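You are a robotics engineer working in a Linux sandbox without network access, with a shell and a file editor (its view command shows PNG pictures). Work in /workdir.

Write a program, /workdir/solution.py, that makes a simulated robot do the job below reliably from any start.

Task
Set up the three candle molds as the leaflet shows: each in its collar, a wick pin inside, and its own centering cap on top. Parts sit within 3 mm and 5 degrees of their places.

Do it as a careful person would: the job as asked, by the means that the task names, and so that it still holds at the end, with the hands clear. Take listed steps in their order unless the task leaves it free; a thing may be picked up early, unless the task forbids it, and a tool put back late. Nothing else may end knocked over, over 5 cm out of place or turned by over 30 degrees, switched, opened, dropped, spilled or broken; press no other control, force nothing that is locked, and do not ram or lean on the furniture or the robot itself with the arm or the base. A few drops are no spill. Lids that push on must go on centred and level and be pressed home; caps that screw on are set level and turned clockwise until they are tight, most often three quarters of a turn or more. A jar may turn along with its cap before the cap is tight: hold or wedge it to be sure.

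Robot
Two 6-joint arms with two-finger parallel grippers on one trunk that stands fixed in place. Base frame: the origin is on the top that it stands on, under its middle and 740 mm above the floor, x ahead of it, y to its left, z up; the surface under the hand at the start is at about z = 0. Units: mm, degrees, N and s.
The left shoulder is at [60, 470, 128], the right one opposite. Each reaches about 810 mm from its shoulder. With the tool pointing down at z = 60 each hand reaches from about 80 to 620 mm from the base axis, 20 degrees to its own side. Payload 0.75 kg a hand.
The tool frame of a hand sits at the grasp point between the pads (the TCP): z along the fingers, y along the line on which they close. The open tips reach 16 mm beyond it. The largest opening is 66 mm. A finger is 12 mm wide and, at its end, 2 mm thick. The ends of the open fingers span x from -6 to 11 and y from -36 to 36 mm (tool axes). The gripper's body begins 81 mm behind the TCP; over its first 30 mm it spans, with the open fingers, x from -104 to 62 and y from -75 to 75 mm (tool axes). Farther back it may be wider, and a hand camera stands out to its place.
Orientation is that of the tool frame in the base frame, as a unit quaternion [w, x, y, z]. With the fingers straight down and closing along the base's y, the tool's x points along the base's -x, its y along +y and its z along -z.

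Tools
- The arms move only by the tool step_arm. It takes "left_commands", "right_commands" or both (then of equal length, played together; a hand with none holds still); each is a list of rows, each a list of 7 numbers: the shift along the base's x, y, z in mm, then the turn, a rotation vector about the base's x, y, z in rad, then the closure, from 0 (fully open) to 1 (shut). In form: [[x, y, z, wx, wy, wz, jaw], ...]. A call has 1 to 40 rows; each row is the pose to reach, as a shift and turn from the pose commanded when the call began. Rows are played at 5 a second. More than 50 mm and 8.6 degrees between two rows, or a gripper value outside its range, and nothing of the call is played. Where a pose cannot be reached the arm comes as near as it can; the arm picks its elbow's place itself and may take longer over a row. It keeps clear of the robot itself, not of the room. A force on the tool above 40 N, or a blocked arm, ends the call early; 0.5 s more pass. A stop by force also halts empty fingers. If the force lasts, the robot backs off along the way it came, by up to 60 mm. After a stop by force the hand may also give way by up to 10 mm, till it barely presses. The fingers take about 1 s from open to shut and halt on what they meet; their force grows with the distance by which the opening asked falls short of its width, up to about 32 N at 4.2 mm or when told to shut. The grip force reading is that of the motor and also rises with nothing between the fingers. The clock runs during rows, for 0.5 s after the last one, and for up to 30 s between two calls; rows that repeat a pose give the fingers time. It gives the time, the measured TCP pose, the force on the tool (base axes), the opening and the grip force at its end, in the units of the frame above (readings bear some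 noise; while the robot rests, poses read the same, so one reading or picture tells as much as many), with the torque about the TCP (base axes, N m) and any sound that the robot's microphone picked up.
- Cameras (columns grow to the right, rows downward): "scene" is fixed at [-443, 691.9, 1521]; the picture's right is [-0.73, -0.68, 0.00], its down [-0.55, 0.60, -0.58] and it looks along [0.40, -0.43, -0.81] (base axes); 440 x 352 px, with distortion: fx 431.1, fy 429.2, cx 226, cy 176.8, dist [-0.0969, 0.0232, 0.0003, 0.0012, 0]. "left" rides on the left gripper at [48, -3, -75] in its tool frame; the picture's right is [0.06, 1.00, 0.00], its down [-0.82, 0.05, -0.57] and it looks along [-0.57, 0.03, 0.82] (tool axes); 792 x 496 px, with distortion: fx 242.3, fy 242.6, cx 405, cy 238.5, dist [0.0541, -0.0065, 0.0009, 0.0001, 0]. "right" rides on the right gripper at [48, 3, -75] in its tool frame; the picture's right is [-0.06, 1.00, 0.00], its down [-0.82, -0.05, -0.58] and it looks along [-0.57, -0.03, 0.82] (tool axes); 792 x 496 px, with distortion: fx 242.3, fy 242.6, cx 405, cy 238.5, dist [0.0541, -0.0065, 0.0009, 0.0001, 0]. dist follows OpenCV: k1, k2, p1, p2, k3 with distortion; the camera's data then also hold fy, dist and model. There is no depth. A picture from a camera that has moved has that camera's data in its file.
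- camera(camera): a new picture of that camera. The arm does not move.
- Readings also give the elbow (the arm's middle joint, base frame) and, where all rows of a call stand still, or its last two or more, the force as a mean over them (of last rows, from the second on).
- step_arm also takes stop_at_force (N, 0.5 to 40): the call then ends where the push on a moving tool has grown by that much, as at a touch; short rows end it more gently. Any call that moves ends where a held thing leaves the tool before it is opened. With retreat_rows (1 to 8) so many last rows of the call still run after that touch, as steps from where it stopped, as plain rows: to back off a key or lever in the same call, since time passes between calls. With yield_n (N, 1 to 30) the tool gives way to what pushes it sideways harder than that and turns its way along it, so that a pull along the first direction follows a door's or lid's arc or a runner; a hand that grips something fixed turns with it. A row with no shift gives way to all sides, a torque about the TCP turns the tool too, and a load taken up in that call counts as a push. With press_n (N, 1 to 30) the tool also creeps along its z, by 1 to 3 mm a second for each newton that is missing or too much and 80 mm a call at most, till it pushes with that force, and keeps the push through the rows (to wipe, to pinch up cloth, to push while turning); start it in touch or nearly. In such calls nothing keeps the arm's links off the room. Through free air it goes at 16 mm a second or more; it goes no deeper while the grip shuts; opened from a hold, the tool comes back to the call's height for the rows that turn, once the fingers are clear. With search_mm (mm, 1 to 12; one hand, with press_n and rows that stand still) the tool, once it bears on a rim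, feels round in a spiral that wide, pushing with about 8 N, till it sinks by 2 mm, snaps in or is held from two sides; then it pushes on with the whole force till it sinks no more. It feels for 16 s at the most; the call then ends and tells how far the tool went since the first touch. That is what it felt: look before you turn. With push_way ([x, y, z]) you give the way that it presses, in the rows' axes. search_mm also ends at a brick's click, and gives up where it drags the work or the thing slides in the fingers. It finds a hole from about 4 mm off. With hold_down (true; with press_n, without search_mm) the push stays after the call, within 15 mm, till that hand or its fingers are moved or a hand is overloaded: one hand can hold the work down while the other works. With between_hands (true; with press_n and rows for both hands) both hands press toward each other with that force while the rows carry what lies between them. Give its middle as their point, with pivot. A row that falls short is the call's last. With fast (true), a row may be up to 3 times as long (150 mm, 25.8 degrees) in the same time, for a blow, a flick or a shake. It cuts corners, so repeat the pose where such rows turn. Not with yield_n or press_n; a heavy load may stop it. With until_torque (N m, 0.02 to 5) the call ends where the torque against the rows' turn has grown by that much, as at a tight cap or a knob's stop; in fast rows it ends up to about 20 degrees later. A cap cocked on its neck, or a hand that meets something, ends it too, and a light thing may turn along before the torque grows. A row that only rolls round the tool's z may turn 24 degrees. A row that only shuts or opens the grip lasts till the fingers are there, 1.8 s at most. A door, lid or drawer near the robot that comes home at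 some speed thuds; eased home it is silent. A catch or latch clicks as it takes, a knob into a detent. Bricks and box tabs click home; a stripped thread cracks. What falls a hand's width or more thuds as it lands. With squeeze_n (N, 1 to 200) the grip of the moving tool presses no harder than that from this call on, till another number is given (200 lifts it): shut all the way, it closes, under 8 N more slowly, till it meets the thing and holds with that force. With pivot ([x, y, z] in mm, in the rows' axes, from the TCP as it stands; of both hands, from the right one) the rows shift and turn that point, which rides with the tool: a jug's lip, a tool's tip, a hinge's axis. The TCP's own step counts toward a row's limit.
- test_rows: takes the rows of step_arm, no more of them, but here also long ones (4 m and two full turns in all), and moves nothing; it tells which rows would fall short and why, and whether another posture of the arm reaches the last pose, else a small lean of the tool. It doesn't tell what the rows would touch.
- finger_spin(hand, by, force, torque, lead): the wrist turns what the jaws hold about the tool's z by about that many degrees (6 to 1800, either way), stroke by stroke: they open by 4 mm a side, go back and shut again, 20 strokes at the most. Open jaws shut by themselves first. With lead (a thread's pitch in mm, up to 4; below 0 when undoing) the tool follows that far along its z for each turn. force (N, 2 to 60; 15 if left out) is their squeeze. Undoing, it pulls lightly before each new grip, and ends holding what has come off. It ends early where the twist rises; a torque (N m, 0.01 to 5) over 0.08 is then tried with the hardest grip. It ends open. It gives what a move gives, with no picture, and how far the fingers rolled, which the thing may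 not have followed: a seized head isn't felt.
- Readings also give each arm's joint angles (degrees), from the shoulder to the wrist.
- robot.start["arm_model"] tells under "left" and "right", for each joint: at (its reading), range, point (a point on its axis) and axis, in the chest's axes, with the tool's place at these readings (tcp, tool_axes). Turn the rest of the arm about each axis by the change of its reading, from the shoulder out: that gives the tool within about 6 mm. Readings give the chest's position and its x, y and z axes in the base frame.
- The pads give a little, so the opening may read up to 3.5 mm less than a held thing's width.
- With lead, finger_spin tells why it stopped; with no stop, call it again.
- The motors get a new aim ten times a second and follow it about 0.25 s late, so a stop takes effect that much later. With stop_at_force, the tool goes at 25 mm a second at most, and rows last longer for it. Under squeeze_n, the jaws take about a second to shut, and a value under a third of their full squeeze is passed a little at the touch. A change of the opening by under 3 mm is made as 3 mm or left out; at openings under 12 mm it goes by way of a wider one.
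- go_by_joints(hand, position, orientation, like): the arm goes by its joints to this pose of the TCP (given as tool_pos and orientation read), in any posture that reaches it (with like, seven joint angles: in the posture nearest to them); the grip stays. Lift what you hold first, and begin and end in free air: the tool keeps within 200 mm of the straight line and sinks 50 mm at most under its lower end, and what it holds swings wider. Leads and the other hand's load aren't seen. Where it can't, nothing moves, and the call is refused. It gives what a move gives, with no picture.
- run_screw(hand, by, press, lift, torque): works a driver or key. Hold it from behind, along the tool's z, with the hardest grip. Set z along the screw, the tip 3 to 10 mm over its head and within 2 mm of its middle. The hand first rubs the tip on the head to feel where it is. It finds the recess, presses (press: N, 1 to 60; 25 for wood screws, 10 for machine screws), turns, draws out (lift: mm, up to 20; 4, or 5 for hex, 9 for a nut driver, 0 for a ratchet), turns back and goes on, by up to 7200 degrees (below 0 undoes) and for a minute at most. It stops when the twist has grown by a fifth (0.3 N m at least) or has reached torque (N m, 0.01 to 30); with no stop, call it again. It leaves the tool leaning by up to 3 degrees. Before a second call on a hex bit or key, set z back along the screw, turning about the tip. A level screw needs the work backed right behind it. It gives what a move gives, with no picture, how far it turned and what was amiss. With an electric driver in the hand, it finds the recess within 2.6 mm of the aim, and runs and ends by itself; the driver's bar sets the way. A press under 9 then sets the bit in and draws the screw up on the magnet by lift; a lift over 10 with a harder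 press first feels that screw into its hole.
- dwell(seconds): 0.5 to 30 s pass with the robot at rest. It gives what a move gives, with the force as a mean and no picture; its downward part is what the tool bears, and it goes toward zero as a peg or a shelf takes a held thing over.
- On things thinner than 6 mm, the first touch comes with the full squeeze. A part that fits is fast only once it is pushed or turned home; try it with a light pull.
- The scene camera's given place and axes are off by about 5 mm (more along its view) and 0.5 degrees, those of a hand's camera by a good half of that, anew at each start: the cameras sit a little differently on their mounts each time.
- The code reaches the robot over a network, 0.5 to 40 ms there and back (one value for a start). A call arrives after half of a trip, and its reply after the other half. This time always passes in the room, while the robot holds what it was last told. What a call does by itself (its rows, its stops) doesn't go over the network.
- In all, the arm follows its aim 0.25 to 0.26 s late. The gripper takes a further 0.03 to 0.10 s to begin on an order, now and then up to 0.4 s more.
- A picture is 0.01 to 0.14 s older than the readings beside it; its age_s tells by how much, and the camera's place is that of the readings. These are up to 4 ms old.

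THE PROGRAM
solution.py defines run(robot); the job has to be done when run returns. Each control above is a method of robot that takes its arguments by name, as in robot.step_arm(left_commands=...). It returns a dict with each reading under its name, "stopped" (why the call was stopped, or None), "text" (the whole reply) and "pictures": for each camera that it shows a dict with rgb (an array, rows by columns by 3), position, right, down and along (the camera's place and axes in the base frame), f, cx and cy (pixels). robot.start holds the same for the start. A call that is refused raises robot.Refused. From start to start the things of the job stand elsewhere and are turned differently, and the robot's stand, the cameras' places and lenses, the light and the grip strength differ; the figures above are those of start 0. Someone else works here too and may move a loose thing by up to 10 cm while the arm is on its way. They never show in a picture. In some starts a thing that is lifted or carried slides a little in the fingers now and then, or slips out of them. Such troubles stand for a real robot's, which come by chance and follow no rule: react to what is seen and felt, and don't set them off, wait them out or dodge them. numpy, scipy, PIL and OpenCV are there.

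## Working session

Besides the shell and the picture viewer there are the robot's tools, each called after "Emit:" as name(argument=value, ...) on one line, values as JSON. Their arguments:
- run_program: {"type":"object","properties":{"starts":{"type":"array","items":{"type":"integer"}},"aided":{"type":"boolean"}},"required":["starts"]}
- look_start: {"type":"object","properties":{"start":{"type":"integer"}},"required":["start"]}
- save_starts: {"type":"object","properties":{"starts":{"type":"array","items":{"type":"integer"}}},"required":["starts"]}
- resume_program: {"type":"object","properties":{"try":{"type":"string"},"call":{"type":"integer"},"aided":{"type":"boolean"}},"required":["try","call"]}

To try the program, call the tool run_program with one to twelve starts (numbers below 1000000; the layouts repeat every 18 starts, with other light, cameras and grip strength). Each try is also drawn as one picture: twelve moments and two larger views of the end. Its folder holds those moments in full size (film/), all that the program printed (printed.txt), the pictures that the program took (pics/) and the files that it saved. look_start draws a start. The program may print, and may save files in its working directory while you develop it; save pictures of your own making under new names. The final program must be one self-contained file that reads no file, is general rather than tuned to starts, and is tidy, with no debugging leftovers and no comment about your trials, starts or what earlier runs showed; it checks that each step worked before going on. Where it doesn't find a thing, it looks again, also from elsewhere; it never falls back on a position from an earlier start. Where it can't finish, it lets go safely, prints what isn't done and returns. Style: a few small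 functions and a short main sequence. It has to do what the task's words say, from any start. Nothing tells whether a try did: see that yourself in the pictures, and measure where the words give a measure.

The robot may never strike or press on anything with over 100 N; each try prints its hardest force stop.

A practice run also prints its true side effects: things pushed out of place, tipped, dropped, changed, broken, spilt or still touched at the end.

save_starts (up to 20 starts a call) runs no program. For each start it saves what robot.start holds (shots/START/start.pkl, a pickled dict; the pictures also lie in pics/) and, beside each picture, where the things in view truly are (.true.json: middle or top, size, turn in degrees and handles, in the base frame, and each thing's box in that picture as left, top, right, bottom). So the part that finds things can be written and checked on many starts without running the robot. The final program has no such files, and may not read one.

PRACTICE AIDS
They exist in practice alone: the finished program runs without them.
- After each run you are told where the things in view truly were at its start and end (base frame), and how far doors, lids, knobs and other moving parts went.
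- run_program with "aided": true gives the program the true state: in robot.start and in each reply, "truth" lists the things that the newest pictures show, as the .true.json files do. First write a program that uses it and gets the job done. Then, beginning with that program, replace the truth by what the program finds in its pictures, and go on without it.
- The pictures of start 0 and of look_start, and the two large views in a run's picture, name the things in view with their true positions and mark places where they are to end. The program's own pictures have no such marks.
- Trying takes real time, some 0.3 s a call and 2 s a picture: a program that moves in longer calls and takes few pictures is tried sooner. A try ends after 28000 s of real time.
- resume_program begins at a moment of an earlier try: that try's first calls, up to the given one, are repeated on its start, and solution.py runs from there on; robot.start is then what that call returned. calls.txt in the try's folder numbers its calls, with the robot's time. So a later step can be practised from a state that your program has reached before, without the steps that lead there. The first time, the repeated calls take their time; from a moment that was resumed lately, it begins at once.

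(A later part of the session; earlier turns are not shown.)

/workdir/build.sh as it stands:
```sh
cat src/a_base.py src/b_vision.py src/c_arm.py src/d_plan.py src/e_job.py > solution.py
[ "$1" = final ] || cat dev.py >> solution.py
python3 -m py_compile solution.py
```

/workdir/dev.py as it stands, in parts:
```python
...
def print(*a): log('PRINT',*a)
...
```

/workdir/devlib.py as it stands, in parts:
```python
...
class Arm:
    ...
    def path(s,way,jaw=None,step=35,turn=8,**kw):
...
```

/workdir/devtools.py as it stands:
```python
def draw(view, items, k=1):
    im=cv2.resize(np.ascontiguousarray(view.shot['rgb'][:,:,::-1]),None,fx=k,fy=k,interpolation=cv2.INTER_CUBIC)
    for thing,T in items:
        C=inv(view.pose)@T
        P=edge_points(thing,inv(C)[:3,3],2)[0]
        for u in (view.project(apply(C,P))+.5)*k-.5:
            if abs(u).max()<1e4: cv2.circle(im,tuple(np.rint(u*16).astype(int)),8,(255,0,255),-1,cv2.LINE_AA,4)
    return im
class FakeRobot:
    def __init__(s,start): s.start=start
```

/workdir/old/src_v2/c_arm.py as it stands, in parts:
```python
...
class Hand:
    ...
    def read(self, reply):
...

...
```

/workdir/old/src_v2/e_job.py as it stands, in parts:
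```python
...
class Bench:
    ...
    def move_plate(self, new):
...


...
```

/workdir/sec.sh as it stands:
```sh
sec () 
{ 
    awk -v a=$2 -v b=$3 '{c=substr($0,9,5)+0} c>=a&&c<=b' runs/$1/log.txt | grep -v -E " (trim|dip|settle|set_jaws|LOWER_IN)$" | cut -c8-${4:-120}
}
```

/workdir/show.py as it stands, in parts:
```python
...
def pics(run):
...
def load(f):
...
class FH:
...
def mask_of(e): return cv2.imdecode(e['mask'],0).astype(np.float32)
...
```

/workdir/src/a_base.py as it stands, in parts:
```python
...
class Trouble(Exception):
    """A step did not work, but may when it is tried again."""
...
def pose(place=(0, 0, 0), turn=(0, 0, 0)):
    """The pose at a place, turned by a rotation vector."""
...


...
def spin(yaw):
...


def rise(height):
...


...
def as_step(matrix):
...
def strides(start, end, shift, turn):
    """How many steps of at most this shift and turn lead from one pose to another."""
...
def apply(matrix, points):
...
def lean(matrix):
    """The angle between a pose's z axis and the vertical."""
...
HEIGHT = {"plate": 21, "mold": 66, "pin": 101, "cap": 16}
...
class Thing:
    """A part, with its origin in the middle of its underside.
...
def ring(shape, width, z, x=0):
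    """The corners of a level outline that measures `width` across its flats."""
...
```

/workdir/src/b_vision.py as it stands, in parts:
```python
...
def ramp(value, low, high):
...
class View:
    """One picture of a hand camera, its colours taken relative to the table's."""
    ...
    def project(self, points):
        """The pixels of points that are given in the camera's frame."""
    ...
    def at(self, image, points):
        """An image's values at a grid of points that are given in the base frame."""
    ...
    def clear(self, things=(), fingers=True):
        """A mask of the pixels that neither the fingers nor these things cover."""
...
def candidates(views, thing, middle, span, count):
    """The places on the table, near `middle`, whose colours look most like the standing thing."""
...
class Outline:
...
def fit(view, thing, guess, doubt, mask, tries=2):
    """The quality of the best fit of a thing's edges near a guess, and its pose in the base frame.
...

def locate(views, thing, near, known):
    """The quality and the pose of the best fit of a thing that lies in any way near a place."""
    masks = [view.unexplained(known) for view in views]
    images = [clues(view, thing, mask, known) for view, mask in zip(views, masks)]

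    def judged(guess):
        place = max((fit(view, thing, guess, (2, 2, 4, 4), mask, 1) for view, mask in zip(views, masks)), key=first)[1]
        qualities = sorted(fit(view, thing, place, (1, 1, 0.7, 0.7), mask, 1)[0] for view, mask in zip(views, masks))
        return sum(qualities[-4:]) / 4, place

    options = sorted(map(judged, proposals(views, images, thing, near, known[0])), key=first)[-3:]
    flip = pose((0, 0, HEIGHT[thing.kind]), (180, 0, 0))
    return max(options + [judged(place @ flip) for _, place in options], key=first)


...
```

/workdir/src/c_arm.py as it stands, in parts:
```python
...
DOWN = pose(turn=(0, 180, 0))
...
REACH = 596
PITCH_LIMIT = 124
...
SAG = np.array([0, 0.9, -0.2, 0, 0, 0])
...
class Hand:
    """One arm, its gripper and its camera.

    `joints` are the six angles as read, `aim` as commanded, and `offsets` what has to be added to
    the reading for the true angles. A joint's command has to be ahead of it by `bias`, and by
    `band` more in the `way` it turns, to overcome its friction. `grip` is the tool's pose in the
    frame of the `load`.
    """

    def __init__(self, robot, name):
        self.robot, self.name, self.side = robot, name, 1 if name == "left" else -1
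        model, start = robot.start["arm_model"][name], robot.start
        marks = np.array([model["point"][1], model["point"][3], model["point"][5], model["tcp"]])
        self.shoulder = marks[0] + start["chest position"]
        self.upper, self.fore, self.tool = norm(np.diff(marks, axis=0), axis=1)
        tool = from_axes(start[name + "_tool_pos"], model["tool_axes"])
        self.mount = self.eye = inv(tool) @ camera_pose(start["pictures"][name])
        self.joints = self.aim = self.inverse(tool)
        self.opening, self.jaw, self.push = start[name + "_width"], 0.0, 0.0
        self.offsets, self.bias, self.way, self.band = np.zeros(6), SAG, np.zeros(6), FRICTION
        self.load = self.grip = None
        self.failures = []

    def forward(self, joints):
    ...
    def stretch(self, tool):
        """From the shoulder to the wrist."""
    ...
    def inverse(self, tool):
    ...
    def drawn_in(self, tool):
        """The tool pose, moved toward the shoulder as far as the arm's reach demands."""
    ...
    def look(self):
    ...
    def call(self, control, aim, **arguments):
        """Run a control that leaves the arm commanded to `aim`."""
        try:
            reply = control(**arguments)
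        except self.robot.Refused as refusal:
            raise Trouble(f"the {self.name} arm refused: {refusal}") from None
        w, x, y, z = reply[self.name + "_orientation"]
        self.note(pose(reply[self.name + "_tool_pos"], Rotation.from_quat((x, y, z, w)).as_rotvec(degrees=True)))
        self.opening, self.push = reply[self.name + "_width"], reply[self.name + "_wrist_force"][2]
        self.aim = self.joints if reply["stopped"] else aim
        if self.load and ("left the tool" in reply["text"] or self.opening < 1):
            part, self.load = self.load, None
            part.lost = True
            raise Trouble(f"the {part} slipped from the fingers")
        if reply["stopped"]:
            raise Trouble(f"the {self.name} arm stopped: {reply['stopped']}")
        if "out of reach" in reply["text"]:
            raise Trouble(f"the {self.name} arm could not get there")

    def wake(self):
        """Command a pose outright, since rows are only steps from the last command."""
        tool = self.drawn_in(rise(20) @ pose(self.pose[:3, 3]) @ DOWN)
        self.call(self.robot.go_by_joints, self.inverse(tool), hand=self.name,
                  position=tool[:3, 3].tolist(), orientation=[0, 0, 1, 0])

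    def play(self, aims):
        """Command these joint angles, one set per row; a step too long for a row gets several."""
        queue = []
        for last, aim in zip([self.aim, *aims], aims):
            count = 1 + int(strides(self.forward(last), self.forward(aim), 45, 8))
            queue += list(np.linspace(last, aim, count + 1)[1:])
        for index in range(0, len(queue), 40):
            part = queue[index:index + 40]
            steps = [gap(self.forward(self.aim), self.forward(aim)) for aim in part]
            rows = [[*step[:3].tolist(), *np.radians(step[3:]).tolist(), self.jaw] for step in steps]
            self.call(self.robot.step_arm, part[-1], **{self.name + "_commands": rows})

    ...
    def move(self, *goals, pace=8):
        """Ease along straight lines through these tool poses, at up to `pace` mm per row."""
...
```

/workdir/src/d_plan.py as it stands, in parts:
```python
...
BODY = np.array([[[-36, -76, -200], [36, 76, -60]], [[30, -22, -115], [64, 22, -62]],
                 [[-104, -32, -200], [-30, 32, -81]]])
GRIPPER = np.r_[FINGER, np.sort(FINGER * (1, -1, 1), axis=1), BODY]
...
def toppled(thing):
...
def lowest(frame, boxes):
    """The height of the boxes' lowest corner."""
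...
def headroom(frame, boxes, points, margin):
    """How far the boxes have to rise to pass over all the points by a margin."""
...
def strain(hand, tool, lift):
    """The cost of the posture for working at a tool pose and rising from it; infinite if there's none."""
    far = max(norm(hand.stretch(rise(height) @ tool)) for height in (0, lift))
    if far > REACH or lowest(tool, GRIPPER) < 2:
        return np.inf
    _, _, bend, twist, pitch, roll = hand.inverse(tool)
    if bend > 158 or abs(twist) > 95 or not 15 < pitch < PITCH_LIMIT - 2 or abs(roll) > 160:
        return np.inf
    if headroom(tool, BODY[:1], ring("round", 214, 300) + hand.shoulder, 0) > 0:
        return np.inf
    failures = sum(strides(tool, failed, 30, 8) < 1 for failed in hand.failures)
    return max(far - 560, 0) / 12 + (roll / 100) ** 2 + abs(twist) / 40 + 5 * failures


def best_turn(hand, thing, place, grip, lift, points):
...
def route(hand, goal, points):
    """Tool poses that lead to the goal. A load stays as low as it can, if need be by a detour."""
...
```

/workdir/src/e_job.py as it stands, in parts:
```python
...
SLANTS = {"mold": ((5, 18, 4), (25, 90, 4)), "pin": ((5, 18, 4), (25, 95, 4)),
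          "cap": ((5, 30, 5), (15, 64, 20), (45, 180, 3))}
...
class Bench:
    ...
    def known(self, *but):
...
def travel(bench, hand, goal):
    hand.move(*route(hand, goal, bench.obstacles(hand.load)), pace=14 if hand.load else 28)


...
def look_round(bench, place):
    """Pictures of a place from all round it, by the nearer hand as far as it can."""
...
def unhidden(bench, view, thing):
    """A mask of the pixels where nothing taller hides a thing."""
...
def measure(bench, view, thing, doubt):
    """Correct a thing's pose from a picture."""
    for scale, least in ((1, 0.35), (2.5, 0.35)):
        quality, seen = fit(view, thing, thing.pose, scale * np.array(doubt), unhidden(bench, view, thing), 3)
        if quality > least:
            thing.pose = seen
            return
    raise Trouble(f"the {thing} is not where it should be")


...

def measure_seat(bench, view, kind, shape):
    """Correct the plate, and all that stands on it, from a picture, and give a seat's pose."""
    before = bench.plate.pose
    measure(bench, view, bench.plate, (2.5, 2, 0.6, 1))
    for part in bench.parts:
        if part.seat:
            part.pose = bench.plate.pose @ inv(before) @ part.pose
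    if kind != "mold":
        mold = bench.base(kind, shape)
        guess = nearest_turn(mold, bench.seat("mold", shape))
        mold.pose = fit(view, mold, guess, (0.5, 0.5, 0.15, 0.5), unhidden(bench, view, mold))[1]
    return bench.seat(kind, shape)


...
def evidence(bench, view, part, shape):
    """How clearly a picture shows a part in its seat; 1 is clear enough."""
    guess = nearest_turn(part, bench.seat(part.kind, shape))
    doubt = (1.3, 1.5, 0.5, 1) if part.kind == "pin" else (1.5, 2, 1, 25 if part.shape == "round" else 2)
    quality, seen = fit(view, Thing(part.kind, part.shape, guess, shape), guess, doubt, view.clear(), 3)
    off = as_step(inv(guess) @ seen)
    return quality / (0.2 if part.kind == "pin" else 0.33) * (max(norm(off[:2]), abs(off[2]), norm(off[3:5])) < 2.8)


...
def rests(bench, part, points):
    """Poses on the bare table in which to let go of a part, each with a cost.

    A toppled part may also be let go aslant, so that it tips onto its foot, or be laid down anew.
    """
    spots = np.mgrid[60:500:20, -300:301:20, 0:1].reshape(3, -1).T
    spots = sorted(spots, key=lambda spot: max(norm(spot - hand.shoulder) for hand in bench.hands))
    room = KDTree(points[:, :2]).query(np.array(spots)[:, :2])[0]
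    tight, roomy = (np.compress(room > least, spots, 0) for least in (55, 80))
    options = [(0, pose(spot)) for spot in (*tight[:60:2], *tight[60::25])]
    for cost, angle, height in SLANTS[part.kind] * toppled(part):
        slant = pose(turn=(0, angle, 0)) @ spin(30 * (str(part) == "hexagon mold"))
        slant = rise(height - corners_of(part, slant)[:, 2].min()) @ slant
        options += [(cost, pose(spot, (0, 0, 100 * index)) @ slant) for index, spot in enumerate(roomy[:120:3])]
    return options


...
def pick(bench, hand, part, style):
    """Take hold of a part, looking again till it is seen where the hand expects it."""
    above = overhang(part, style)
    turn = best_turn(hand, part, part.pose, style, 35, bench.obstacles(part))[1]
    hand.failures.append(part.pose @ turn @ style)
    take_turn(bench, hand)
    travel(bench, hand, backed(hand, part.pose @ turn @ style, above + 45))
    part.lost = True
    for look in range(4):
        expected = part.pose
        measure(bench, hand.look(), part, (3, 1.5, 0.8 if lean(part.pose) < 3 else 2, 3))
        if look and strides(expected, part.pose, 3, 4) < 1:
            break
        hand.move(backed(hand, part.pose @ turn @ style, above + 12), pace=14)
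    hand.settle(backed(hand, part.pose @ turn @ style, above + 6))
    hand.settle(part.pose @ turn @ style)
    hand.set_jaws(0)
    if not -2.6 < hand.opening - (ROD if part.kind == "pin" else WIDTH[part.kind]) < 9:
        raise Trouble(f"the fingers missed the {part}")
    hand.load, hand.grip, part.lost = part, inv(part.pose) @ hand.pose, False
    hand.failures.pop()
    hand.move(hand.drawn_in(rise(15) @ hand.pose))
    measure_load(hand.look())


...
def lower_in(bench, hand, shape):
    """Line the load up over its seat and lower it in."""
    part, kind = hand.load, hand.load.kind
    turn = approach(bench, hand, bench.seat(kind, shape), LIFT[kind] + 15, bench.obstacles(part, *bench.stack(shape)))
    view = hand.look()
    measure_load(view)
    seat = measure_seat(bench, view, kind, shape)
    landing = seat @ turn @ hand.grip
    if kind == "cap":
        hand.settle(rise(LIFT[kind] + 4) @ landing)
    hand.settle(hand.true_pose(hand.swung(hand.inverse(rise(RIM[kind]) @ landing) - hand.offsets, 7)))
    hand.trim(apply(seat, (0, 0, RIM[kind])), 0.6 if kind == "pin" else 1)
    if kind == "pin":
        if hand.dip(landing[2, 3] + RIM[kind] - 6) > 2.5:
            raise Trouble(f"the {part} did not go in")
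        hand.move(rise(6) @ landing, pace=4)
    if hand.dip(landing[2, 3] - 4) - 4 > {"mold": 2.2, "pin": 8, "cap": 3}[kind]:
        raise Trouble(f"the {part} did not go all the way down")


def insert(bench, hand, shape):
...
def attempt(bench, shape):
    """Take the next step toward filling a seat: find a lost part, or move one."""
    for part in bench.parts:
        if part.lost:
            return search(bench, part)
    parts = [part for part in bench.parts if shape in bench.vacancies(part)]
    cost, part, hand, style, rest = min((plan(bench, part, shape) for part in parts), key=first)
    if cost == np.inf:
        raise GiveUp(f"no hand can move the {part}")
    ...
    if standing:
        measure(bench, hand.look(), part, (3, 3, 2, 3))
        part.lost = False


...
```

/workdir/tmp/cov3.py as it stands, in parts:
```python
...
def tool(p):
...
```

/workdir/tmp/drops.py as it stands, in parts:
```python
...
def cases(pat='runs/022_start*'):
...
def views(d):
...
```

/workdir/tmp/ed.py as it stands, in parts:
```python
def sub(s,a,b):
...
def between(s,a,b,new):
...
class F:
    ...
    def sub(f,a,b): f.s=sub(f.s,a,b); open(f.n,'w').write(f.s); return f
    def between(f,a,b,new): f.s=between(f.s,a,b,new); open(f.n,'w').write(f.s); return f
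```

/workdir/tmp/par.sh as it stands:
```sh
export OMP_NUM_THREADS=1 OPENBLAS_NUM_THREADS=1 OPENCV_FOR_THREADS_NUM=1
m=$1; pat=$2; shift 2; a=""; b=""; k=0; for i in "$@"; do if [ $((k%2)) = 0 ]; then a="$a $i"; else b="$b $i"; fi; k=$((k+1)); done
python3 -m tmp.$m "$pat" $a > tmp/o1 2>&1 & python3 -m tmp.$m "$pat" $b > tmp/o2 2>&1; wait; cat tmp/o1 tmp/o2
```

View /workdir/tmp/a.png

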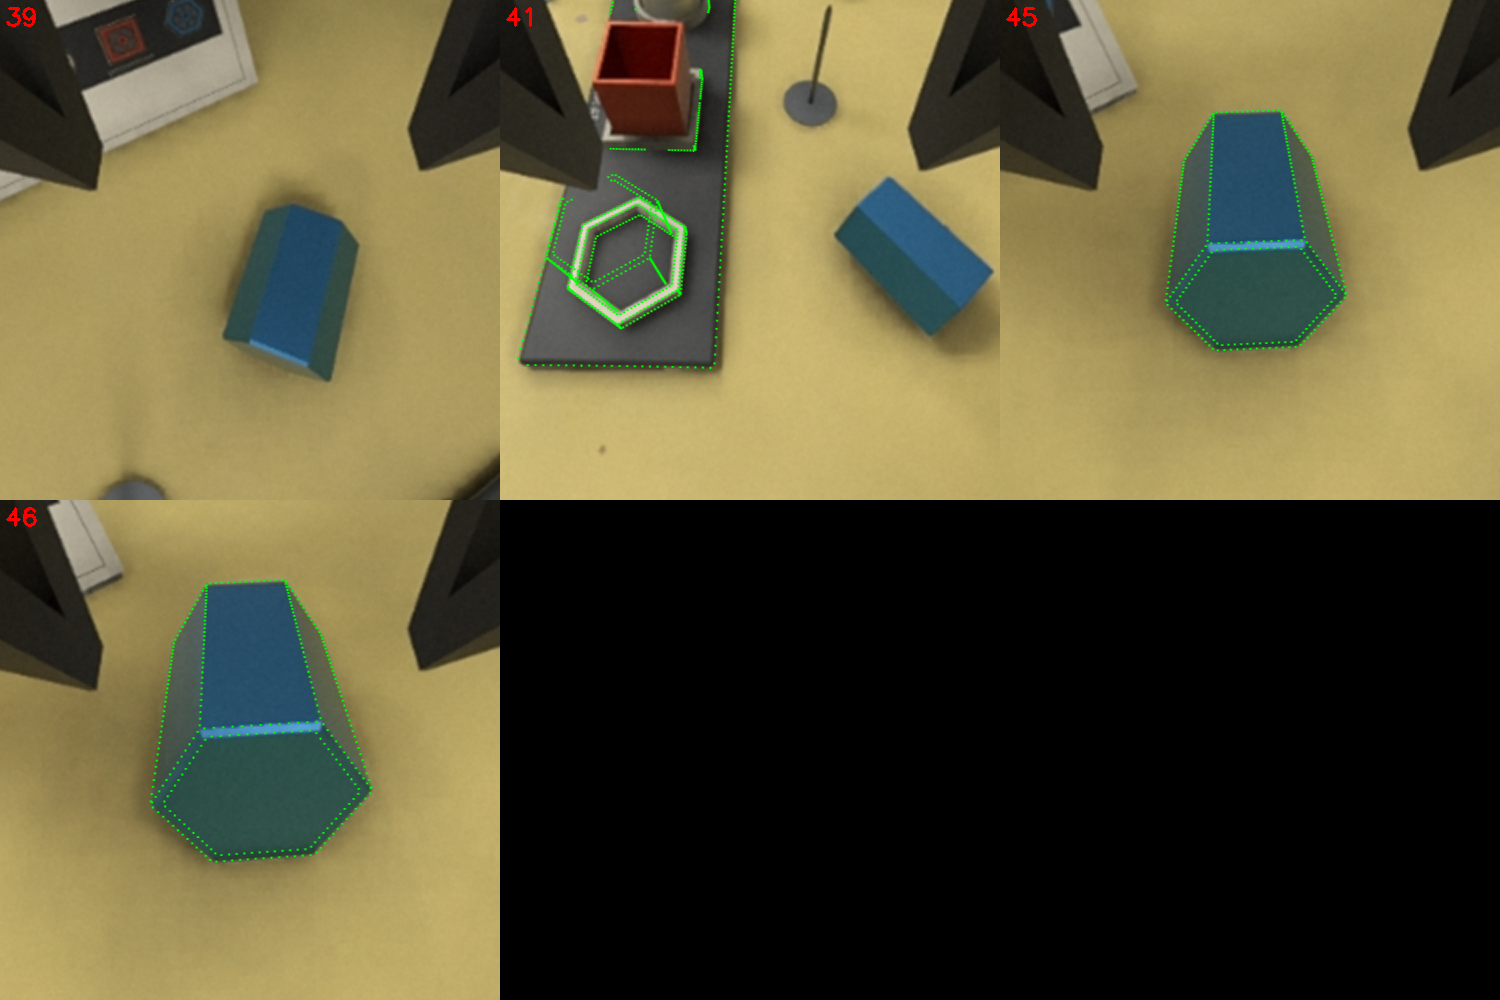

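```bash
cd /workdir; cat tmp/drops.py; cat > tmp/ends.py <<'E'
from tmp.drops import *
import pickle,os
C=cases(sys.argv[1]); 
for i in [int(a) for a in sys.argv[2:]]:
    if i>=len(C): continue
    d=C[i]; t=Thing(*d['part'])
    if t.kind!='mold': continue
    V=views(d); known=[Thing(*k) for k in d['known']]
    q,p=locate(V,t,d['last'][:3,3],known); pickle.dump((q,p),open(f'tmp/end_{i}.pkl','wb')); print(i,t,'%.2f'%q,round(lean(p)),end=' | ',flush=True)
E
python3 - <<'E'
from tmp.drops import *
C=cases('runs/02[345]_start*'); print(len(C),[i for i,d in enumerate(C) if d['part'][0]=='mold'])
E
```

```text
import sys; sys.path.insert(0,'.')
from show import *
def cases(pat='runs/022_start*'):
    out=[]
    for run in sorted(glob.glob(pat)):
        try: D=pickle.load(open(run+'/drops.pkl','rb'))
        except FileNotFoundError: continue
        for d in D:
            kind,shape=d['part']; c=[]
            for s in d['shots']:
                for x in s['truth']:
                    if kind in x['name'] and (kind=='pin' or shape in x['name']) and not any(k==kind and norm(p[:2,3]-x['centre'][:2])<12 for k,_,p,_ in d['known']): c.append(x)
            d['true']=min(reversed(c),key=lambda x:norm(d['last'][:2,3]-x['centre'][:2])//30) if c else None; d['run']=run; out.append(d)
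    return out
def views(d):
    P=pics(d['run']); return [View(FH(s),load(P[s['n']])) for s in d['shots']]
if __name__=='__main__':
    for i,d in enumerate(cases()):
        x=d['true']; print(i,d['run'][-2:],d['part'][1][0],d['part'][0],'z%.0f'%d['last'][2,3],None if x is None else f"moved {norm(d['last'][:2,3]-x['centre'][:2]):.0f} z{x['centre'][2]:.0f} t{x['tilt']}",end=' | ')
75 [3, 4, 5, 9, 10, 15, 16, 17, 20, 21, 22, 29, 37, 41, 45, 46, 47, 52, 53, 58, 59, 64, 65, 66, 67, 68, 69]
```

```bash
cd /workdir; sh tmp/par.sh ends 'runs/02[345]_start*' 3 4 5 9 10 15 16 17 20 21 22 29 37 41 45 46 47 52 53 58 59 64 65 66 67 68 69
cat > tmp/ends2.py <<'E'
from tmp.drops import *
C=cases('runs/02[345]_start*'); ims=[]
for i in [3,4,5,9,10,15,16,17,20,21,22,29,37,41,45,46,47,52,53,58,59,64,65,66,67,68,69]:
    d=C[i]; t=Thing(*d['part']); q,p=pickle.load(open(f'tmp/end_{i}.pkl','rb'))
    if q<0.4: continue
    V=views(d); flip=pose((0,0,66),(180,0,0)); row=[]; P=pics(d['run'])
    for e in (p,p@flip):
        disc=np.array([apply(e,ring('round',w,66)) for w in (8,18,28,36)]); L=[]
        for v,s in zip(V,d['shots']):
            eye=apply(inv(e@rise(66)),v.pose[:3,3]); c=eye[2]/norm(eye)
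            if c>0.15 and v.at(v.clear(),disc).mean()>.9:
                g=v.at(v.tints.astype(np.float32),disc).mean(2)
                L.append((c,g.mean(),g.std(),v,s))
        row.append(' '.join('%.2f:%.2f/%.2f'%l[:3] for l in sorted(L,key=first)[::-1][:3]))
        if L:
            c,_,_,v,s=max(L,key=first); u=v.project(apply(inv(v.pose)@e,(0,0,66)))
            im=cv2.getRectSubPix(cv2.imread(P[s['n']]),(70,70),tuple(map(float,u)))[::-1,::-1]; im=cv2.resize(im,None,fx=2,fy=2)
        else: im=np.zeros((140,140,3),np.uint8)
        cv2.putText(im,str(i),(3,14),0,.5,(0,0,255),1); ims.append(im)
    print(i,t.shape[:3],'q%.2f'%q,round(lean(p)),'| open',row[0],'| closed',row[1])
ims+=[ims[0]*0]*(-len(ims)%10)
cv2.imwrite('tmp/a.png',np.vstack([np.hstack(ims[i:i+10]) for i in range(0,len(ims),10)]))
E
python3 -m tmp.ends2
```

```text
3 round mold 0.53 104 | 5 hexagon mold 0.61 1 | 10 square mold 0.62 71 | 16 square mold 0.53 100 | 20 round mold 0.57 89 | 22 square mold 0.56 88 | 37 round mold 0.55 89 | 45 square mold 0.59 1 | 47 hexagon mold 0.55 1 | 53 round mold 0.59 0 | 59 square mold 0.62 1 | 65 hexagon mold 0.65 88 | 67 round mold 0.48 91 | 69 round mold 0.57 0 | 4 square mold 0.60 22 | 9 round mold 0.20 64 | 15 round mold 0.54 89 | 17 hexagon mold 0.61 1 | 21 square mold 0.45 88 | 29 hexagon mold 0.70 90 | 41 square mold 0.59 91 | 46 hexagon mold 0.54 89 | 52 round mold 0.61 90 | 58 square mold 0.60 89 | 64 hexagon mold 0.60 90 | 66 hexagon mold 0.52 179 | 68 round mold 0.58 91 | 3 rou q0.53 104 | open 0.20:-0.82/0.16 | closed 0.39:-1.35/0.37 0.39:-1.39/0.39
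4 squ q0.60 22 | open 0.90:-2.40/0.16 0.76:-2.63/0.14 0.72:-2.49/0.13 | closed 
5 hex q0.61 1 | open 0.84:-2.06/0.17 0.84:-2.19/0.18 0.83:-2.19/0.16 | closed 
10 squ q0.62 71 | open 0.37:-0.55/1.04 | closed 
15 rou q0.54 89 | open 0.50:-0.46/0.06 0.47:-0.49/0.04 | closed 
16 squ q0.53 100 | open  | closed 0.26:-0.97/0.04 0.20:-0.81/0.23
17 hex q0.61 1 | open 0.86:-2.43/0.14 0.85:-1.94/0.19 0.85:-2.29/0.18 | closed 
20 rou q0.57 89 | open  | closed 0.53:-0.58/0.02 0.42:-0.36/0.02 0.26:-0.34/0.01
21 squ q0.45 88 | open  | closed 0.50:-0.92/0.03 0.42:-0.92/0.02 0.24:-0.62/0.03
22 squ q0.56 88 | open 0.19:-1.61/0.40 | closed 0.38:-0.89/0.03 0.28:-0.80/0.02
29 hex q0.70 90 | open  | closed 0.40:-0.90/0.02
37 rou q0.55 89 | open  | closed 0.49:-0.31/0.03
41 squ q0.59 91 | open  | closed 0.48:-0.91/0.05 0.37:-0.90/0.04
45 squ q0.59 1 | open 0.98:-1.85/0.30 0.77:-2.10/0.18 0.45:-2.11/0.30 | closed 
46 hex q0.54 89 | open  | closed 0.48:-0.95/0.06 0.34:-0.88/0.07 0.16:-0.77/0.03
47 hex q0.55 1 | open 0.90:-2.25/0.21 0.89:-1.88/0.22 0.88:-2.13/0.23 | closed 
52 rou q0.61 90 | open  | closed 0.44:-0.51/0.06
53 rou q0.59 0 | open 0.89:-0.68/0.18 0.89:-0.59/0.15 0.89:-0.51/0.19 | closed 
58 squ q0.60 89 | open 0.31:-2.15/0.31 0.28:-2.10/0.31 0.22:-1.67/0.32 | closed 
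59 squ q0.62 1 | open 0.90:-2.29/0.17 0.88:-2.35/0.22 0.88:-2.18/0.25 | closed 
64 hex q0.60 90 | open 0.47:-0.91/0.03 0.45:-0.78/0.03 | closed 
65 hex q0.65 88 | open 0.23:-0.47/0.05 | closed 0.30:-2.32/0.26 0.28:-2.36/0.31
66 hex q0.52 179 | open  | closed 0.90:-0.73/0.01 0.89:-0.75/0.02 0.88:-0.19/0.06
67 rou q0.48 91 | open 0.49:-0.26/0.04 0.48:-0.39/0.03 0.33:-0.41/0.04 | closed 
68 rou q0.58 91 | open 0.38:-1.09/0.39 0.24:-1.26/0.37 0.18:-0.80/0.34 | closed 
69 rou q0.57 0 | open 0.91:-0.43/0.11 0.90:-0.77/0.16 0.89:-0.77/0.12 | closed 
```

View /workdir/tmp/a.png

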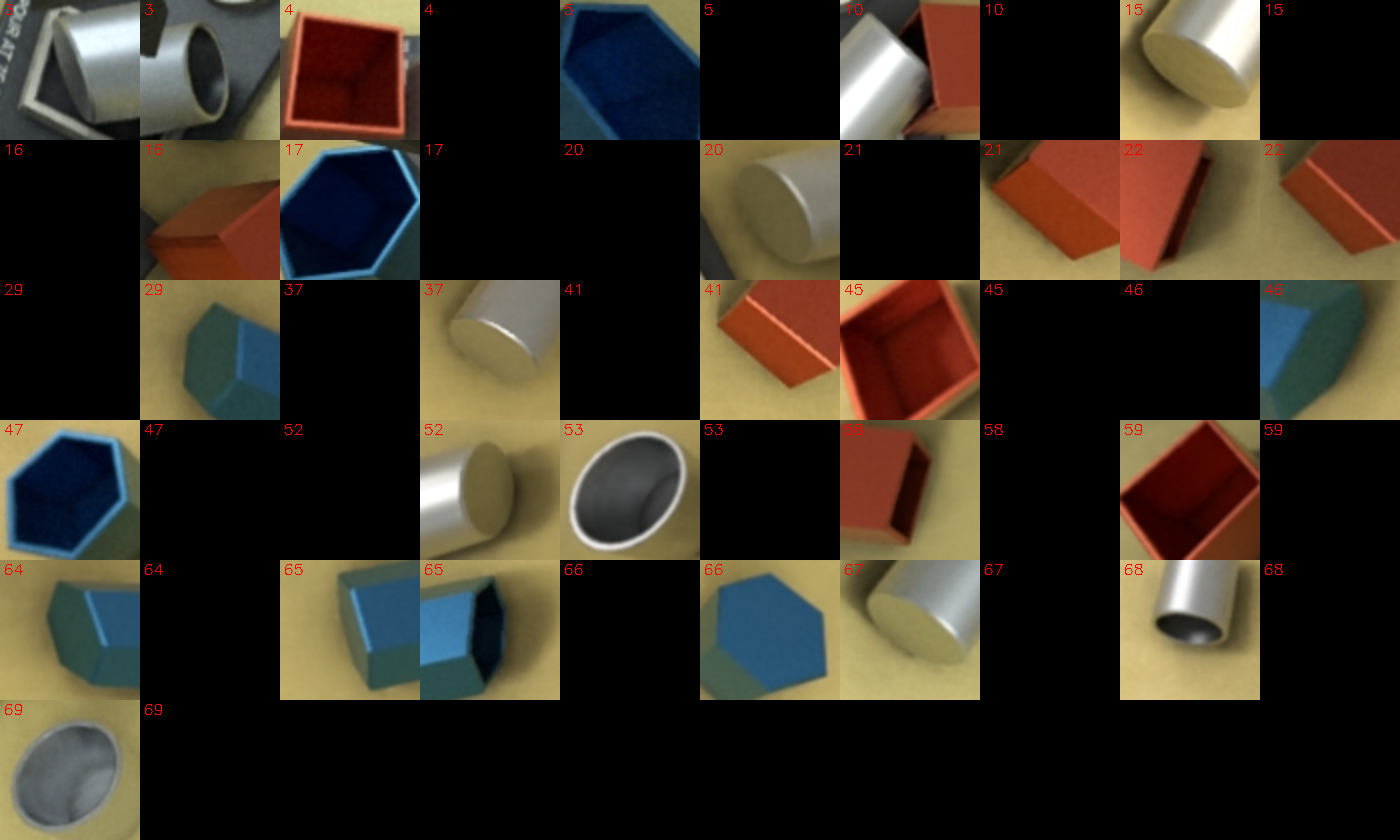

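```bash
cd /workdir; cat > tmp/ck.py <<'E'
import sys; sys.path.insert(0,'.')
from show import *
for run in sorted(glob.glob('runs/02[45]_start*')):
    F=pickle.load(open(run+'/fits.pkl','rb')); P=pics(run); T={-e['n']:e['truth'] for e in F if e['ctx']=='truth'}; out=[]
    for e in F:
        if e['ctx']=='confirm' and e['kind'] in('mold','cap') and e['seat'] and e['doubt'][0]==1.5 and e['out'][0]>.3:
            x=[x for x in T[e['n']] if e['kind'] in x['name'] and e['shape'] in x['name']]
            if not x or norm(e['guess'][:2,3]-x[0]['centre'][:2])>10: continue
            v=View(FH(e),load(P[e['n']])); t=Thing(e['kind'],e['shape'],e['guess'],e['seat'])
            q,s=fit(v,t,e['guess'],(2.5,2,2.5,e['doubt'][3]),mask_of(e),3); o=as_step(inv(e['guess'])@s); o0=as_step(inv(e['guess'])@e['out'][1])
            out.append('%s%s t%d|%.1f %.1f %.1f|%.1f %.1f %.1f'%(e['shape'][0],e['kind'][0],x[0]['tilt'],norm(o0[:2]),o0[2],norm(o0[3:5]),norm(o[:2]),o[2],norm(o[3:5])))
    print(run[-2:],';  '.join(out[:9]))
E
python3 -m tmp.ck
```

```text
73 rm t0|0.4 -0.5 0.6|0.5 -0.4 0.7;  sm t0|0.3 -1.0 0.3|0.3 -1.0 0.3;  hm t0|0.3 -0.1 0.3|0.3 -0.1 0.4
74 rm t0|2.3 0.1 1.6|3.2 0.4 2.3;  sm t0|0.5 -0.8 0.6|0.5 -0.8 0.7;  hm t0|0.6 -1.1 0.0|0.6 -1.1 0.0
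75 rm t0|2.2 -0.1 1.5|3.4 0.3 2.4;  sm t0|0.3 -0.3 0.7|0.1 -0.3 0.8;  hm t0|1.2 -1.6 0.3|1.3 -1.5 0.3;  rc t0|0.2 0.8 0.4|0.3 0.8 0.5;  sc t0|1.1 0.3 0.4|1.0 0.3 0.5
76 rm t0|0.5 -0.2 0.5|0.5 -0.1 0.5;  sm t0|0.5 -0.6 0.4|0.5 -0.6 0.4;  hm t0|0.3 0.2 0.4|1.3 -0.5 1.9;  rc t0|0.5 0.2 0.6|0.5 0.1 0.8;  sc t0|1.2 -0.3 0.3|1.2 -0.3 0.4;  hc t0|0.7 0.7 0.4|0.6 0.7 0.6;  rc t0|0.2 -0.1 0.3|0.3 -0.2 0.6;  rc t0|0.7 -0.9 0.5|1.0 -1.1 0.7;  rc t0|0.5 0.2 0.3|0.5 0.2 0.5
77 rm t0|0.4 -0.4 0.6|5.0 1.5 3.8;  sm t0|0.5 -0.8 0.6|0.6 -0.8 0.8;  hm t0|0.4 -1.3 0.3|0.4 -1.3 0.3;  rc t0|0.3 0.9 0.1|0.3 0.9 0.2;  sc t0|0.7 0.6 0.2|0.7 0.6 0.4;  hc t0|0.8 0.5 0.5|0.8 0.5 0.9;  rc t0|0.5 0.3 0.2|0.4 0.3 0.5;  rc t0|0.5 -0.3 0.6|0.5 -0.4 0.8;  rc t0|0.5 0.3 0.1|0.5 0.2 0.2
78 rm t0|0.4 0.1 0.5|0.7 0.1 0.6;  sm t0|0.7 1.0 0.3|0.7 1.0 0.3;  hm t0|0.6 -0.1 0.4|0.7 -0.0 0.5;  rc t0|0.5 -0.3 0.2|0.5 -0.2 0.2;  sc t0|0.8 0.1 0.7|0.7 0.1 1.0;  hc t0|0.8 0.6 0.3|0.8 0.6 0.4;  rc t0|0.4 0.8 0.2|0.5 0.9 0.4;  rc t0|0.6 -0.6 0.3|0.6 -0.6 0.5;  rc t0|0.3 0.2 0.2|0.5 0.1 0.3
79 rm t2|2.3 2.7 0.7|4.5 3.5 3.0;  sm t0|0.6 -0.4 0.3|0.6 -0.4 0.3;  hm t0|0.7 0.2 0.6|0.8 0.2 0.7;  rc t0|0.3 0.7 0.2|0.3 0.7 0.3;  sc t0|0.3 0.8 0.3|0.3 0.8 0.4;  hc t0|0.9 1.0 0.4|0.8 1.1 0.7;  rc t0|0.5 1.3 0.4|0.4 1.4 1.7;  rc t0|0.6 1.5 0.3|0.6 1.3 1.0;  rc t0|0.3 0.8 0.3|0.3 0.7 0.4
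80 rm t0|2.1 0.5 1.9|2.8 0.5 1.9;  sm t0|0.3 -0.9 0.4|2.4 -0.5 1.6
81 rm t1|1.8 0.9 1.4|3.4 1.3 3.1;  sm t0|0.2 0.2 0.3|0.2 0.2 0.4;  hm t0|0.5 -0.0 0.7|0.5 -0.1 1.2;  rc t0|1.4 -0.5 0.9|1.3 -0.5 1.5;  sc t0|1.3 -0.1 1.1|1.5 -0.0 1.6;  sc t0|1.5 -0.1 1.0|1.3 0.0 1.7;  sc t0|1.2 0.6 1.4|1.0 0.8 1.8;  sc t0|1.4 -0.0 1.0|1.5 -0.2 1.6;  sc t0|1.5 -0.2 0.3|1.5 -0.2 0.5
82 rm t5|2.5 0.5 2.1|0.5 1.3 4.3
```

```bash
cd /workdir; cat > tmp/ck.py <<'E'
import sys; sys.path.insert(0,'.')
from show import *
for run in sorted(glob.glob('runs/02[45]_start*')):
    F=pickle.load(open(run+'/fits.pkl','rb')); T={-e['n']:e['truth'] for e in F if e['ctx']=='truth'}; out={}
    for e in F:
        if e['ctx']=='confirm' and e['seat'] and e['doubt'][0]>1 and e['out'][0]>(.2 if e['kind']=='pin' else .33):
            x=[x for x in T[e['n']] if e['kind'] in x['name'] and (e['shape'] in x['name'] or e['kind']=='pin') and norm(e['guess'][:2,3]-x['centre'][:2])<10]
            if not x: continue
            c=rise(HEIGHT[e['kind']]); o=as_step(inv(e['guess']@c)@e['out'][1]@c)
            out.setdefault(e['kind'],[]).append((norm(o[:2]),abs(o[2]),norm(o[3:5])))
            if e['kind']=='mold' and e['shape']=='round': out['r']='t%d z%d %.1f %.1f %.1f'%(x[0]['tilt'],x[0]['centre'][2],norm(o[:2]),o[2],norm(o[3:5]))
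    print(run[-2:],out.pop('r'),{k:np.max(v,0).round(1).tolist() for k,v in out.items()})
E
python3 -m tmp.ck; grep -n "pic" runs/025_start79/log.txt | grep "round mold" | cut -c1-150 | tail -3;  . ./sec.sh; grep -n "INSERT.*round mold\|CONFIRM round mold" runs/025_start79/log.txt
```

```text
73 t0 z43 0.9 -0.5 0.6 {'mold': [0.9, 1.0, 0.6], 'pin': [0.4, 0.6, 0.2]}
74 t0 z43 0.4 0.1 1.6 {'mold': [0.8, 1.1, 1.6], 'pin': [0.9, 0.4, 0.2]}
75 t0 z43 0.7 -0.1 1.5 {'mold': [1.3, 1.6, 1.5], 'pin': [1.2, 0.7, 0.3], 'cap': [1.2, 0.8, 0.4]}
76 t0 z43 1.1 -0.2 0.5 {'mold': [1.1, 0.6, 0.5], 'pin': [3.0, 1.2, 0.4], 'cap': [2.8, 1.5, 1.3]}
77 t0 z43 0.3 -0.4 0.6 {'mold': [0.3, 1.3, 0.6], 'pin': [2.3, 0.8, 0.3], 'cap': [2.2, 0.9, 1.0]}
78 t0 z43 0.1 0.1 0.5 {'mold': [0.6, 1.0, 0.5], 'pin': [2.1, 0.9, 0.4], 'cap': [1.5, 1.0, 1.0]}
79 t2 z45 1.5 2.7 0.7 {'mold': [1.5, 2.7, 0.7], 'pin': [2.0, 1.0, 0.4], 'cap': [1.7, 1.6, 1.0]}
80 t0 z43 0.6 0.5 1.9 {'mold': [0.7, 0.9, 1.9]}
81 t1 z45 0.5 0.9 1.4 {'mold': [1.1, 0.9, 1.4], 'pin': [2.1, 0.9, 0.3], 'cap': [2.1, 1.1, 1.7]}
82 t5 z45 4.6 0.5 2.1 {'mold': [4.6, 0.5, 2.1]}
198: 346.6 c176   [pic 54 right ] round mold [131.0, 175.0, 45.0] t1 y-117.0
202: 352.2 c181   [pic 55 right ] round mold [131.0, 175.0, 45.0] t1 y-117.0
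208: 357.1 c183     [pic 56 right ] round mold [131.0, 175.0, 45.0] t1 y-117.0
62: 146.6 c72  INSERT left round mold round
81: 165.2 c87    CONFIRM round mold round
```

```bash
cd /workdir; . ./sec.sh; sec 025_start79 75 87 110; python3 - <<'E'
import pickle
for r in ('025_start79','025_start81'):
    F=pickle.load(open(f'runs/{r}/fits.pkl','rb')); last=None
    for f in F:
        if f['ctx']=='truth':
            s=[(x['centre'],x['tilt'],x['foot_top_z']) for x in f['truth'] if 'round mold' in x['name']]
            if s and s!=last: print(r,-f['n'],s); last=s
E
grep -A22 "INSERT.*round mold" runs/025_start81/log.txt | tail -22 | cut -c8-110
```

```text
c76      settled [-0.6 -0.1 -0.2  0.2 -0.1 -0.6]
c77      . [ 0.1 -1.7  5.2 -1.2 -0.5 -0.4] F 1.40 w 45.80
c78      . [-0.9 -0.7  1.5 -0.6 -0.1 -0.5] F 0.70 w 45.80
c79      . [-1.   0.3 -1.6 -0.1  0.  -0.5] F 2.20 w 45.80
c80      . [-0.1  1.3 -5.1  0.5 -0.2 -0.5] F 1.10 w 45.80
c81      . [ 0.2  0.8 -5.7  0.5 -0.2 -0.5] F 5.80 w 45.80
c82      . [-0.7  1.4 -9.1  1.1  0.1 -0.5] F 3.20 w 45.80
c83      . [ -1.    1.2 -10.    1.3   0.2  -0.5] F 9.70 w 45.80
c83      dip -> 4.95 F 9.70
c83      -> (10s)
c87    [pic 28 left ] round mold [131.0, 175.0, 45.0] t2 y-117.0
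c87    CONFIRM round mold round
c87      fit plate   q 0.68 [-0.1 -0.  -0.4 -0.1  0.1  0. ]
c87      fit round mold  round q 0.56 [-2.  -1.2  2.7 -0.5  0.5 -4.2]
c87      -> round (0s)
c87    -> (13s)
c87  PLAN square mold square
c87    -> 2.45 right 0.00 None (0s)
c87  PICK right square mold [ 497.3 -173.1   -1.2]
025_start79 1 [([316.0, -260.0, 33.0], 0, [0.0, 66.0])]
025_start79 21 [([318.0, -259.0, 49.0], 0, [16.0, 82.0])]
025_start79 22 [([343.0, 22.0, 47.0], 1, [13.0, 80.0])]
025_start79 23 [([341.0, 21.0, 33.0], 0, [0.0, 66.0])]
025_start79 26 [([341.0, 21.0, 46.0], 0, [13.0, 79.0])]
025_start79 27 [([132.0, 172.0, 86.0], 1, [53.0, 120.0])]
025_start79 28 [([131.0, 175.0, 45.0], 2, [12.0, 79.0])]
025_start79 52 [([131.0, 175.0, 45.0], 1, [11.0, 79.0])]
025_start79 57 [([131.0, 176.0, 43.0], 0, [10.0, 76.0])]
025_start81 1 [([332.0, 191.0, 33.0], 0, [0.0, 66.0])]
025_start81 21 [([330.0, 190.0, 46.0], 0, [13.0, 79.0])]
025_start81 22 [([396.0, -25.0, 24.0], 90, [0.0, 47.0])]
025_start81 36 [([397.0, -25.0, 34.0], 90, [10.0, 58.0])]
025_start81 37 [([380.0, -159.0, 45.0], 3, [11.0, 80.0])]
025_start81 38 [([384.0, -158.0, 33.0], 0, [0.0, 66.0])]
025_start81 46 [([385.0, -156.0, 47.0], 0, [14.0, 80.0])]
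025_start81 47 [([244.0, -113.0, 80.0], 1, [46.0, 113.0])]
025_start81 48 [([245.0, -113.0, 73.0], 2, [39.0, 107.0])]
025_start81 49 [([243.0, -113.0, 45.0], 1, [12.0, 79.0])]
025_start81 59 [([244.0, -113.0, 43.0], 0, [10.0, 76.0])]
c128   LOWER_IN
c130     [pic 47 right ] 
c130     fit round mold held  q 0.57 [-0.3 -0.1  1.3  0.  -0.  -0.2]
c130     fit round mold held  q 0.56 [-0.  -0.   0.1 -0.1 -0.  -0.1]
c130     fit plate   q 0.58 [ 0.   1.  -0.2  0.3 -0.3  0. ]
c131     settled [-0.7 -0.2 -0.8 -0.   0.2 -0.3]
c131     trim
c131     dip
c132     . [-0.   0.9  3.7  0.6 -1.1 -0. ] F 0.90 w 45.90
c133     . [-0.8 -0.6  0.5  0.3 -0.9 -0. ] F 0.90 w 45.90
c134     . [-1.4 -1.3 -2.9 -0.1 -0.8  0.1] F 2.90 w 45.90
c135     . [-1.2 -1.1 -3.4 -0.1 -0.8  0.1] F 3.10 w 45.90
c136     . [-1.2 -0.6 -6.7 -0.4 -0.7  0. ] F 0.40 w 45.90
c137     . [-1.7 -0.5 -8.1 -0.5 -0.6  0. ] F 5.40 w 45.90
c138     . [-1.8 -0.5 -8.1 -0.6 -0.5  0.1] F 10.60 w 45.90
c138     dip -> 6.83 F 10.60
c138     TROUBLE the round mold did not go all the way down
c138   PRINT the round mold did not go all the way down
c138   LOWER_IN
c140     [pic 48 right ] 
c140     fit round mold held  q 0.58 [ 1.3  0.7  0.3  0.8 -1.5 -0. ]
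c140     fit round mold held  q 0.57 [ 0.   0.  -0.   0.  -0.  -0.1]
```

```bash
cd /workdir; mkdir -p old; cp -r src old/src_v6; cat tmp/ed.py; python3 - <<'E'
exec(open('tmp/ed.py').read())
F('b').sub('''def locate(views, thing, near, known):''','''def hollowness(views, place):
    """Above 0 where the top of a mold at this pose looks open, below 0 where it is evenly lit."""
    mouth, votes = place @ rise(HEIGHT["mold"]), 0
    disc = apply(mouth, [ring("round", width, 0) for width in (8, 18, 28, 36)])
    for view in views:
        eye = apply(inv(mouth), view.pose[:3, 3])
        if view.at(view.clear(), disc).all():
            spread = view.at(view.tints.astype(np.float32), disc).mean(2).std()
            votes += max(eye[2] / norm(eye) - 0.1, 0) ** 2 * (ramp(spread, 0.05, 0.12) - 0.5)
    return votes


def locate(views, thing, near, known):''').sub('''    return max(options + [judged(place @ flip) for _, place in options], key=first)
''','''    quality, place = max(options + [judged(place @ flip) for _, place in options], key=first)
    if thing.kind == "mold" and hollowness(views, place @ flip) > hollowness(views, place):
        place = place @ flip
    return quality, place
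''')
F('c').sub('''    frame of the `load`.
''','''    frame of the `load`. The arm is `adrift` while its last command isn't known.
''').sub('''        self.load = self.grip = None
        self.failures = []
''','''        self.load = self.grip = None
        self.angles, self.adrift, self.failures = start[name + "_joint angles"], True, []
''').sub('''        self.aim = self.joints if reply["stopped"] else aim
''','''        self.angles, short = reply[self.name + "_joint angles"], "out of reach" in reply["text"]
        self.aim, self.adrift = (self.joints, True) if reply["stopped"] or short else (aim, self.adrift)
''').sub('''        if "out of reach" in reply["text"]:
''','''        if short:
''').between('''        tool = self.drawn_in(rise(20) @ pose(self.pose[:3, 3]) @ DOWN)''','''    def play(self''','''        tool = self.drawn_in(rise(20) @ self.forward(self.joints))
        x, y, z, w = Rotation.from_matrix(tool[:3, :3]).as_quat().tolist()
        self.adrift, self.bias, self.way = False, SAG, np.zeros(6)
        self.call(self.robot.go_by_joints, self.inverse(tool), hand=self.name,
                  position=tool[:3, 3].tolist(), orientation=[w, x, y, z], like=list(self.angles))

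''').sub('''count = 1 + int(strides(self.forward(last), self.forward(aim), 45, 8))''','''count = 1 + 2 * int(strides(self.forward(last), self.forward(aim), 45, 8))''')
F('d').between('''    """The cost of the posture for working''','''    failures = sum''','''    """The cost of the posture for working at a tool pose and rising from it; infinite if there's none.

    The limits give a little once a part is held, since a grip never comes out just as planned.
    """
    far, leeway = max(norm(hand.stretch(rise(height) @ tool)) for height in (0, lift)), 3 * bool(hand.load)
    if far > REACH + leeway or lowest(tool, GRIPPER) < 2 - leeway:
        return np.inf
    _, _, bend, twist, pitch, roll = hand.inverse(tool)
    if max(bend - 158, abs(twist) - 95, 15 - pitch, pitch - PITCH_LIMIT + 2, abs(roll) - 160) > leeway:
        return np.inf
    if headroom(tool, BODY[:1], ring("round", 214 - 2 * leeway, 300) + hand.shoulder, 0) > 0:
        return np.inf
''')
F('e').sub('''    hand.move(*route(hand, goal''','''    if hand.adrift:
        hand.wake()
    hand.move(*route(hand, goal''').between('''def measure_seat(''','''    if kind != "mold":
        mold = bench.base''','''def move_plate(bench, place):
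    """Note a new pose of the plate, and of all that stands on it."""
    for thing in (*(part for part in bench.parts if part.seat), bench.plate):
        thing.pose = place @ inv(bench.plate.pose) @ thing.pose


def find_plate(bench):
    """Look for the plate again, after it has been moved."""
    plate = bench.plate
    views = look_round(bench, plate.pose[:3, 3])
    for _, guess in candidates(views, plate, plate.pose[:2, 3], (280, 280), 1) if views else ():
        guess = guess @ spin(180 * (guess[:3, 0] @ plate.pose[:3, 0] < 0))
        quality, place = max((fit(view, plate, guess, (6, 3, 1, 3), view.clear(), 3) for view in views), key=first)
        if quality > 0.3:
            move_plate(bench, place)


def measure_seat(bench, view, kind, shape):
    """Correct the plate from a picture, and give a seat's pose."""
    move_plate(bench, measure(bench, view, bench.plate, (2.5, 2, 0.6, 1)))
''').between('''    """Correct a thing's pose from a picture."""''','''    raise Trouble(f"the {thing} is not where''','''    """The pose in which a picture shows a thing, near where it is expected."""
    for scale in (1, 2.5):
        quality, seen = fit(view, thing, thing.pose, scale * np.array(doubt), unhidden(bench, view, thing), 3)
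        if quality > 0.35:
            return seen
''').sub('''        expected = part.pose
        measure(bench, hand.look(), part, (3, 1.5, 0.8 if lean(part.pose) < 3 else 2, 3))
''','''        expected = part.pose
        part.pose = measure(bench, hand.look(), part, (3, 1.5, 0.8 if lean(part.pose) < 3 else 2, 3))
''').sub('''        measure(bench, hand.look(), part, (3, 3, 2, 3))
        part.lost = False
''','''        part.pose, part.lost = measure(bench, hand.look(), part, (3, 3, 2, 3)), False
''').sub('''    off = as_step(inv(guess) @ seen)
    return quality / (0.2 if part.kind == "pin" else 0.33) * (max(norm(off[:2]), abs(off[2]), norm(off[3:5])) < 2.8)''',
'''    crown = rise(HEIGHT[part.kind])
    off = as_step(inv(guess @ crown) @ seen @ crown)
    return quality / (0.2 if part.kind == "pin" else 0.33) * (max(norm(off[:2]), abs(off[2]), norm(off[3:5])) < 2.9)''').sub('''    seat = measure_seat(bench, view, kind, shape)
    landing''','''    try:
        seat = measure_seat(bench, view, kind, shape)
    except Trouble:
        find_plate(bench)
        raise
    landing''').sub('''    A toppled part may also be let go aslant, so that it tips onto its foot, or be laid down anew.
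''','''    A toppled part may also be let go aslant, so that it tips onto its foot, or be laid down anew.
    As a last resort, a held part is put down leaning as it does.
''').sub('''    for cost, angle, height in SLANTS[part.kind] * toppled(part):''','''    held = any(hand.load is part for hand in bench.hands)
    for cost, angle, height in SLANTS[part.kind] * toppled(part) + ((60, lean(part.pose), 3),) * held:''')
E
sh build.sh; sh tmp/par.sh fnd 'runs/02[345]_start*' 3 15 64 65 67 66 68 69 53 10; cat tmp/off.py | head -40
```

```text
def sub(s,a,b):
    assert s.count(a)>=1,a
    return s.replace(a,b)
def between(s,a,b,new):
    i=s.index(a); j=s.index(b,i) if b else len(s)
    return s[:i]+new+s[j:]
class F:
    def __init__(f,n): f.n=n if '.' in n else 'src/'+dict(a='a_base',b='b_vision',c='c_arm',d='d_plan',e='e_job')[n]+'.py'; f.s=open(f.n).read()
    def sub(f,a,b): f.s=sub(f.s,a,b); open(f.n,'w').write(f.s); return f
    def between(f,a,b,new): f.s=between(f.s,a,b,new); open(f.n,'w').write(f.s); return f
3 ok0.53 | 64 ok0.60 | 67 ok0.48 | 68 ok0.58 | 53 ok0.59 | 
15 ok0.54 | 65 ok0.65 | 66 ok0.52 | 69 ok0.57 | 10 ok0.62 | 
"""offline check of survey + planning on saved survey data"""
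import sys,pickle,glob,time
sys.path.insert(0,'.')
exec(''.join(open(f'src/{n}.py').read() for n in('a_base','b_vision','c_arm','d_plan','e_job')))
from devtools import FakeRobot
np.set_printoptions(suppress=True,precision=1,linewidth=200)
def bench_of(s):
    start,log=pickle.load(open(glob.glob(f'runs/01[34]_start{s}/survey.pkl')[0],'rb'))
    b=Bench(FakeRobot(start)); V=[]; T={}
    for name,tag,shot,opening,tr in log:
        h=b.hands[name=='right']; h.note(camera_pose(shot)@inv(h.mount)); h.opening=opening; V.append(View(h,shot))
        if len(V) in(1,9): calibrate_camera(V[-1])
        for t in tr: T[(t['name'],tuple(np.round(t['centre'])))]=t
    calibrate_arms(b,V); p=scenery(V); sh=np.array([h.shoulder[:2] for h in b.hands])
    b.fixed=np.r_[b.fixed,p[norm(p[:,None,:2]-sh,axis=2).min(1)>260]]
    find_parts(b,V)
    return b,V,list(T.values())
if __name__=='__main__':
  for s in map(int,sys.argv[2:]):
    t0=time.time(); b,V,T=bench_of(s); t1=time.time(); out=[]
    err=[min(norm(p.pose[:2,3]-t['centre'][:2]) for t in T if t['name'].endswith(p.kind) and (p.kind=='pin' or p.shape in t['name'])) if not p.lost else -1 for p in b.parts]
    pickle.dump(([(h.offsets,h.eye) for h in b.hands],[t.pose for t in (b.plate,*b.parts)],b.fixed),open(f'tmp/bench{s}.pkl','wb'))
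    for kind in SEAT_Z:
        for shape in SIDES:
            for k in range(3):
                parts=[p for p in b.parts if p.kind==kind and not p.seat and (kind=='pin' or p.shape==shape)]
                cost,part,hand,style,spot=min((plan(b,p,shape) for p in parts),key=first)
                out.append(f'{cost:.0f}'+('' if spot is None else '@'))
                if spot is None: part.pose=b.seat(kind,shape); part.seat=shape; break
                part.pose=spot
    print(s,f'{t1-t0:.0f}s {time.time()-t1:.0f}s maxerr {max(err):.0f} min {min(err):.0f}',*out)
```

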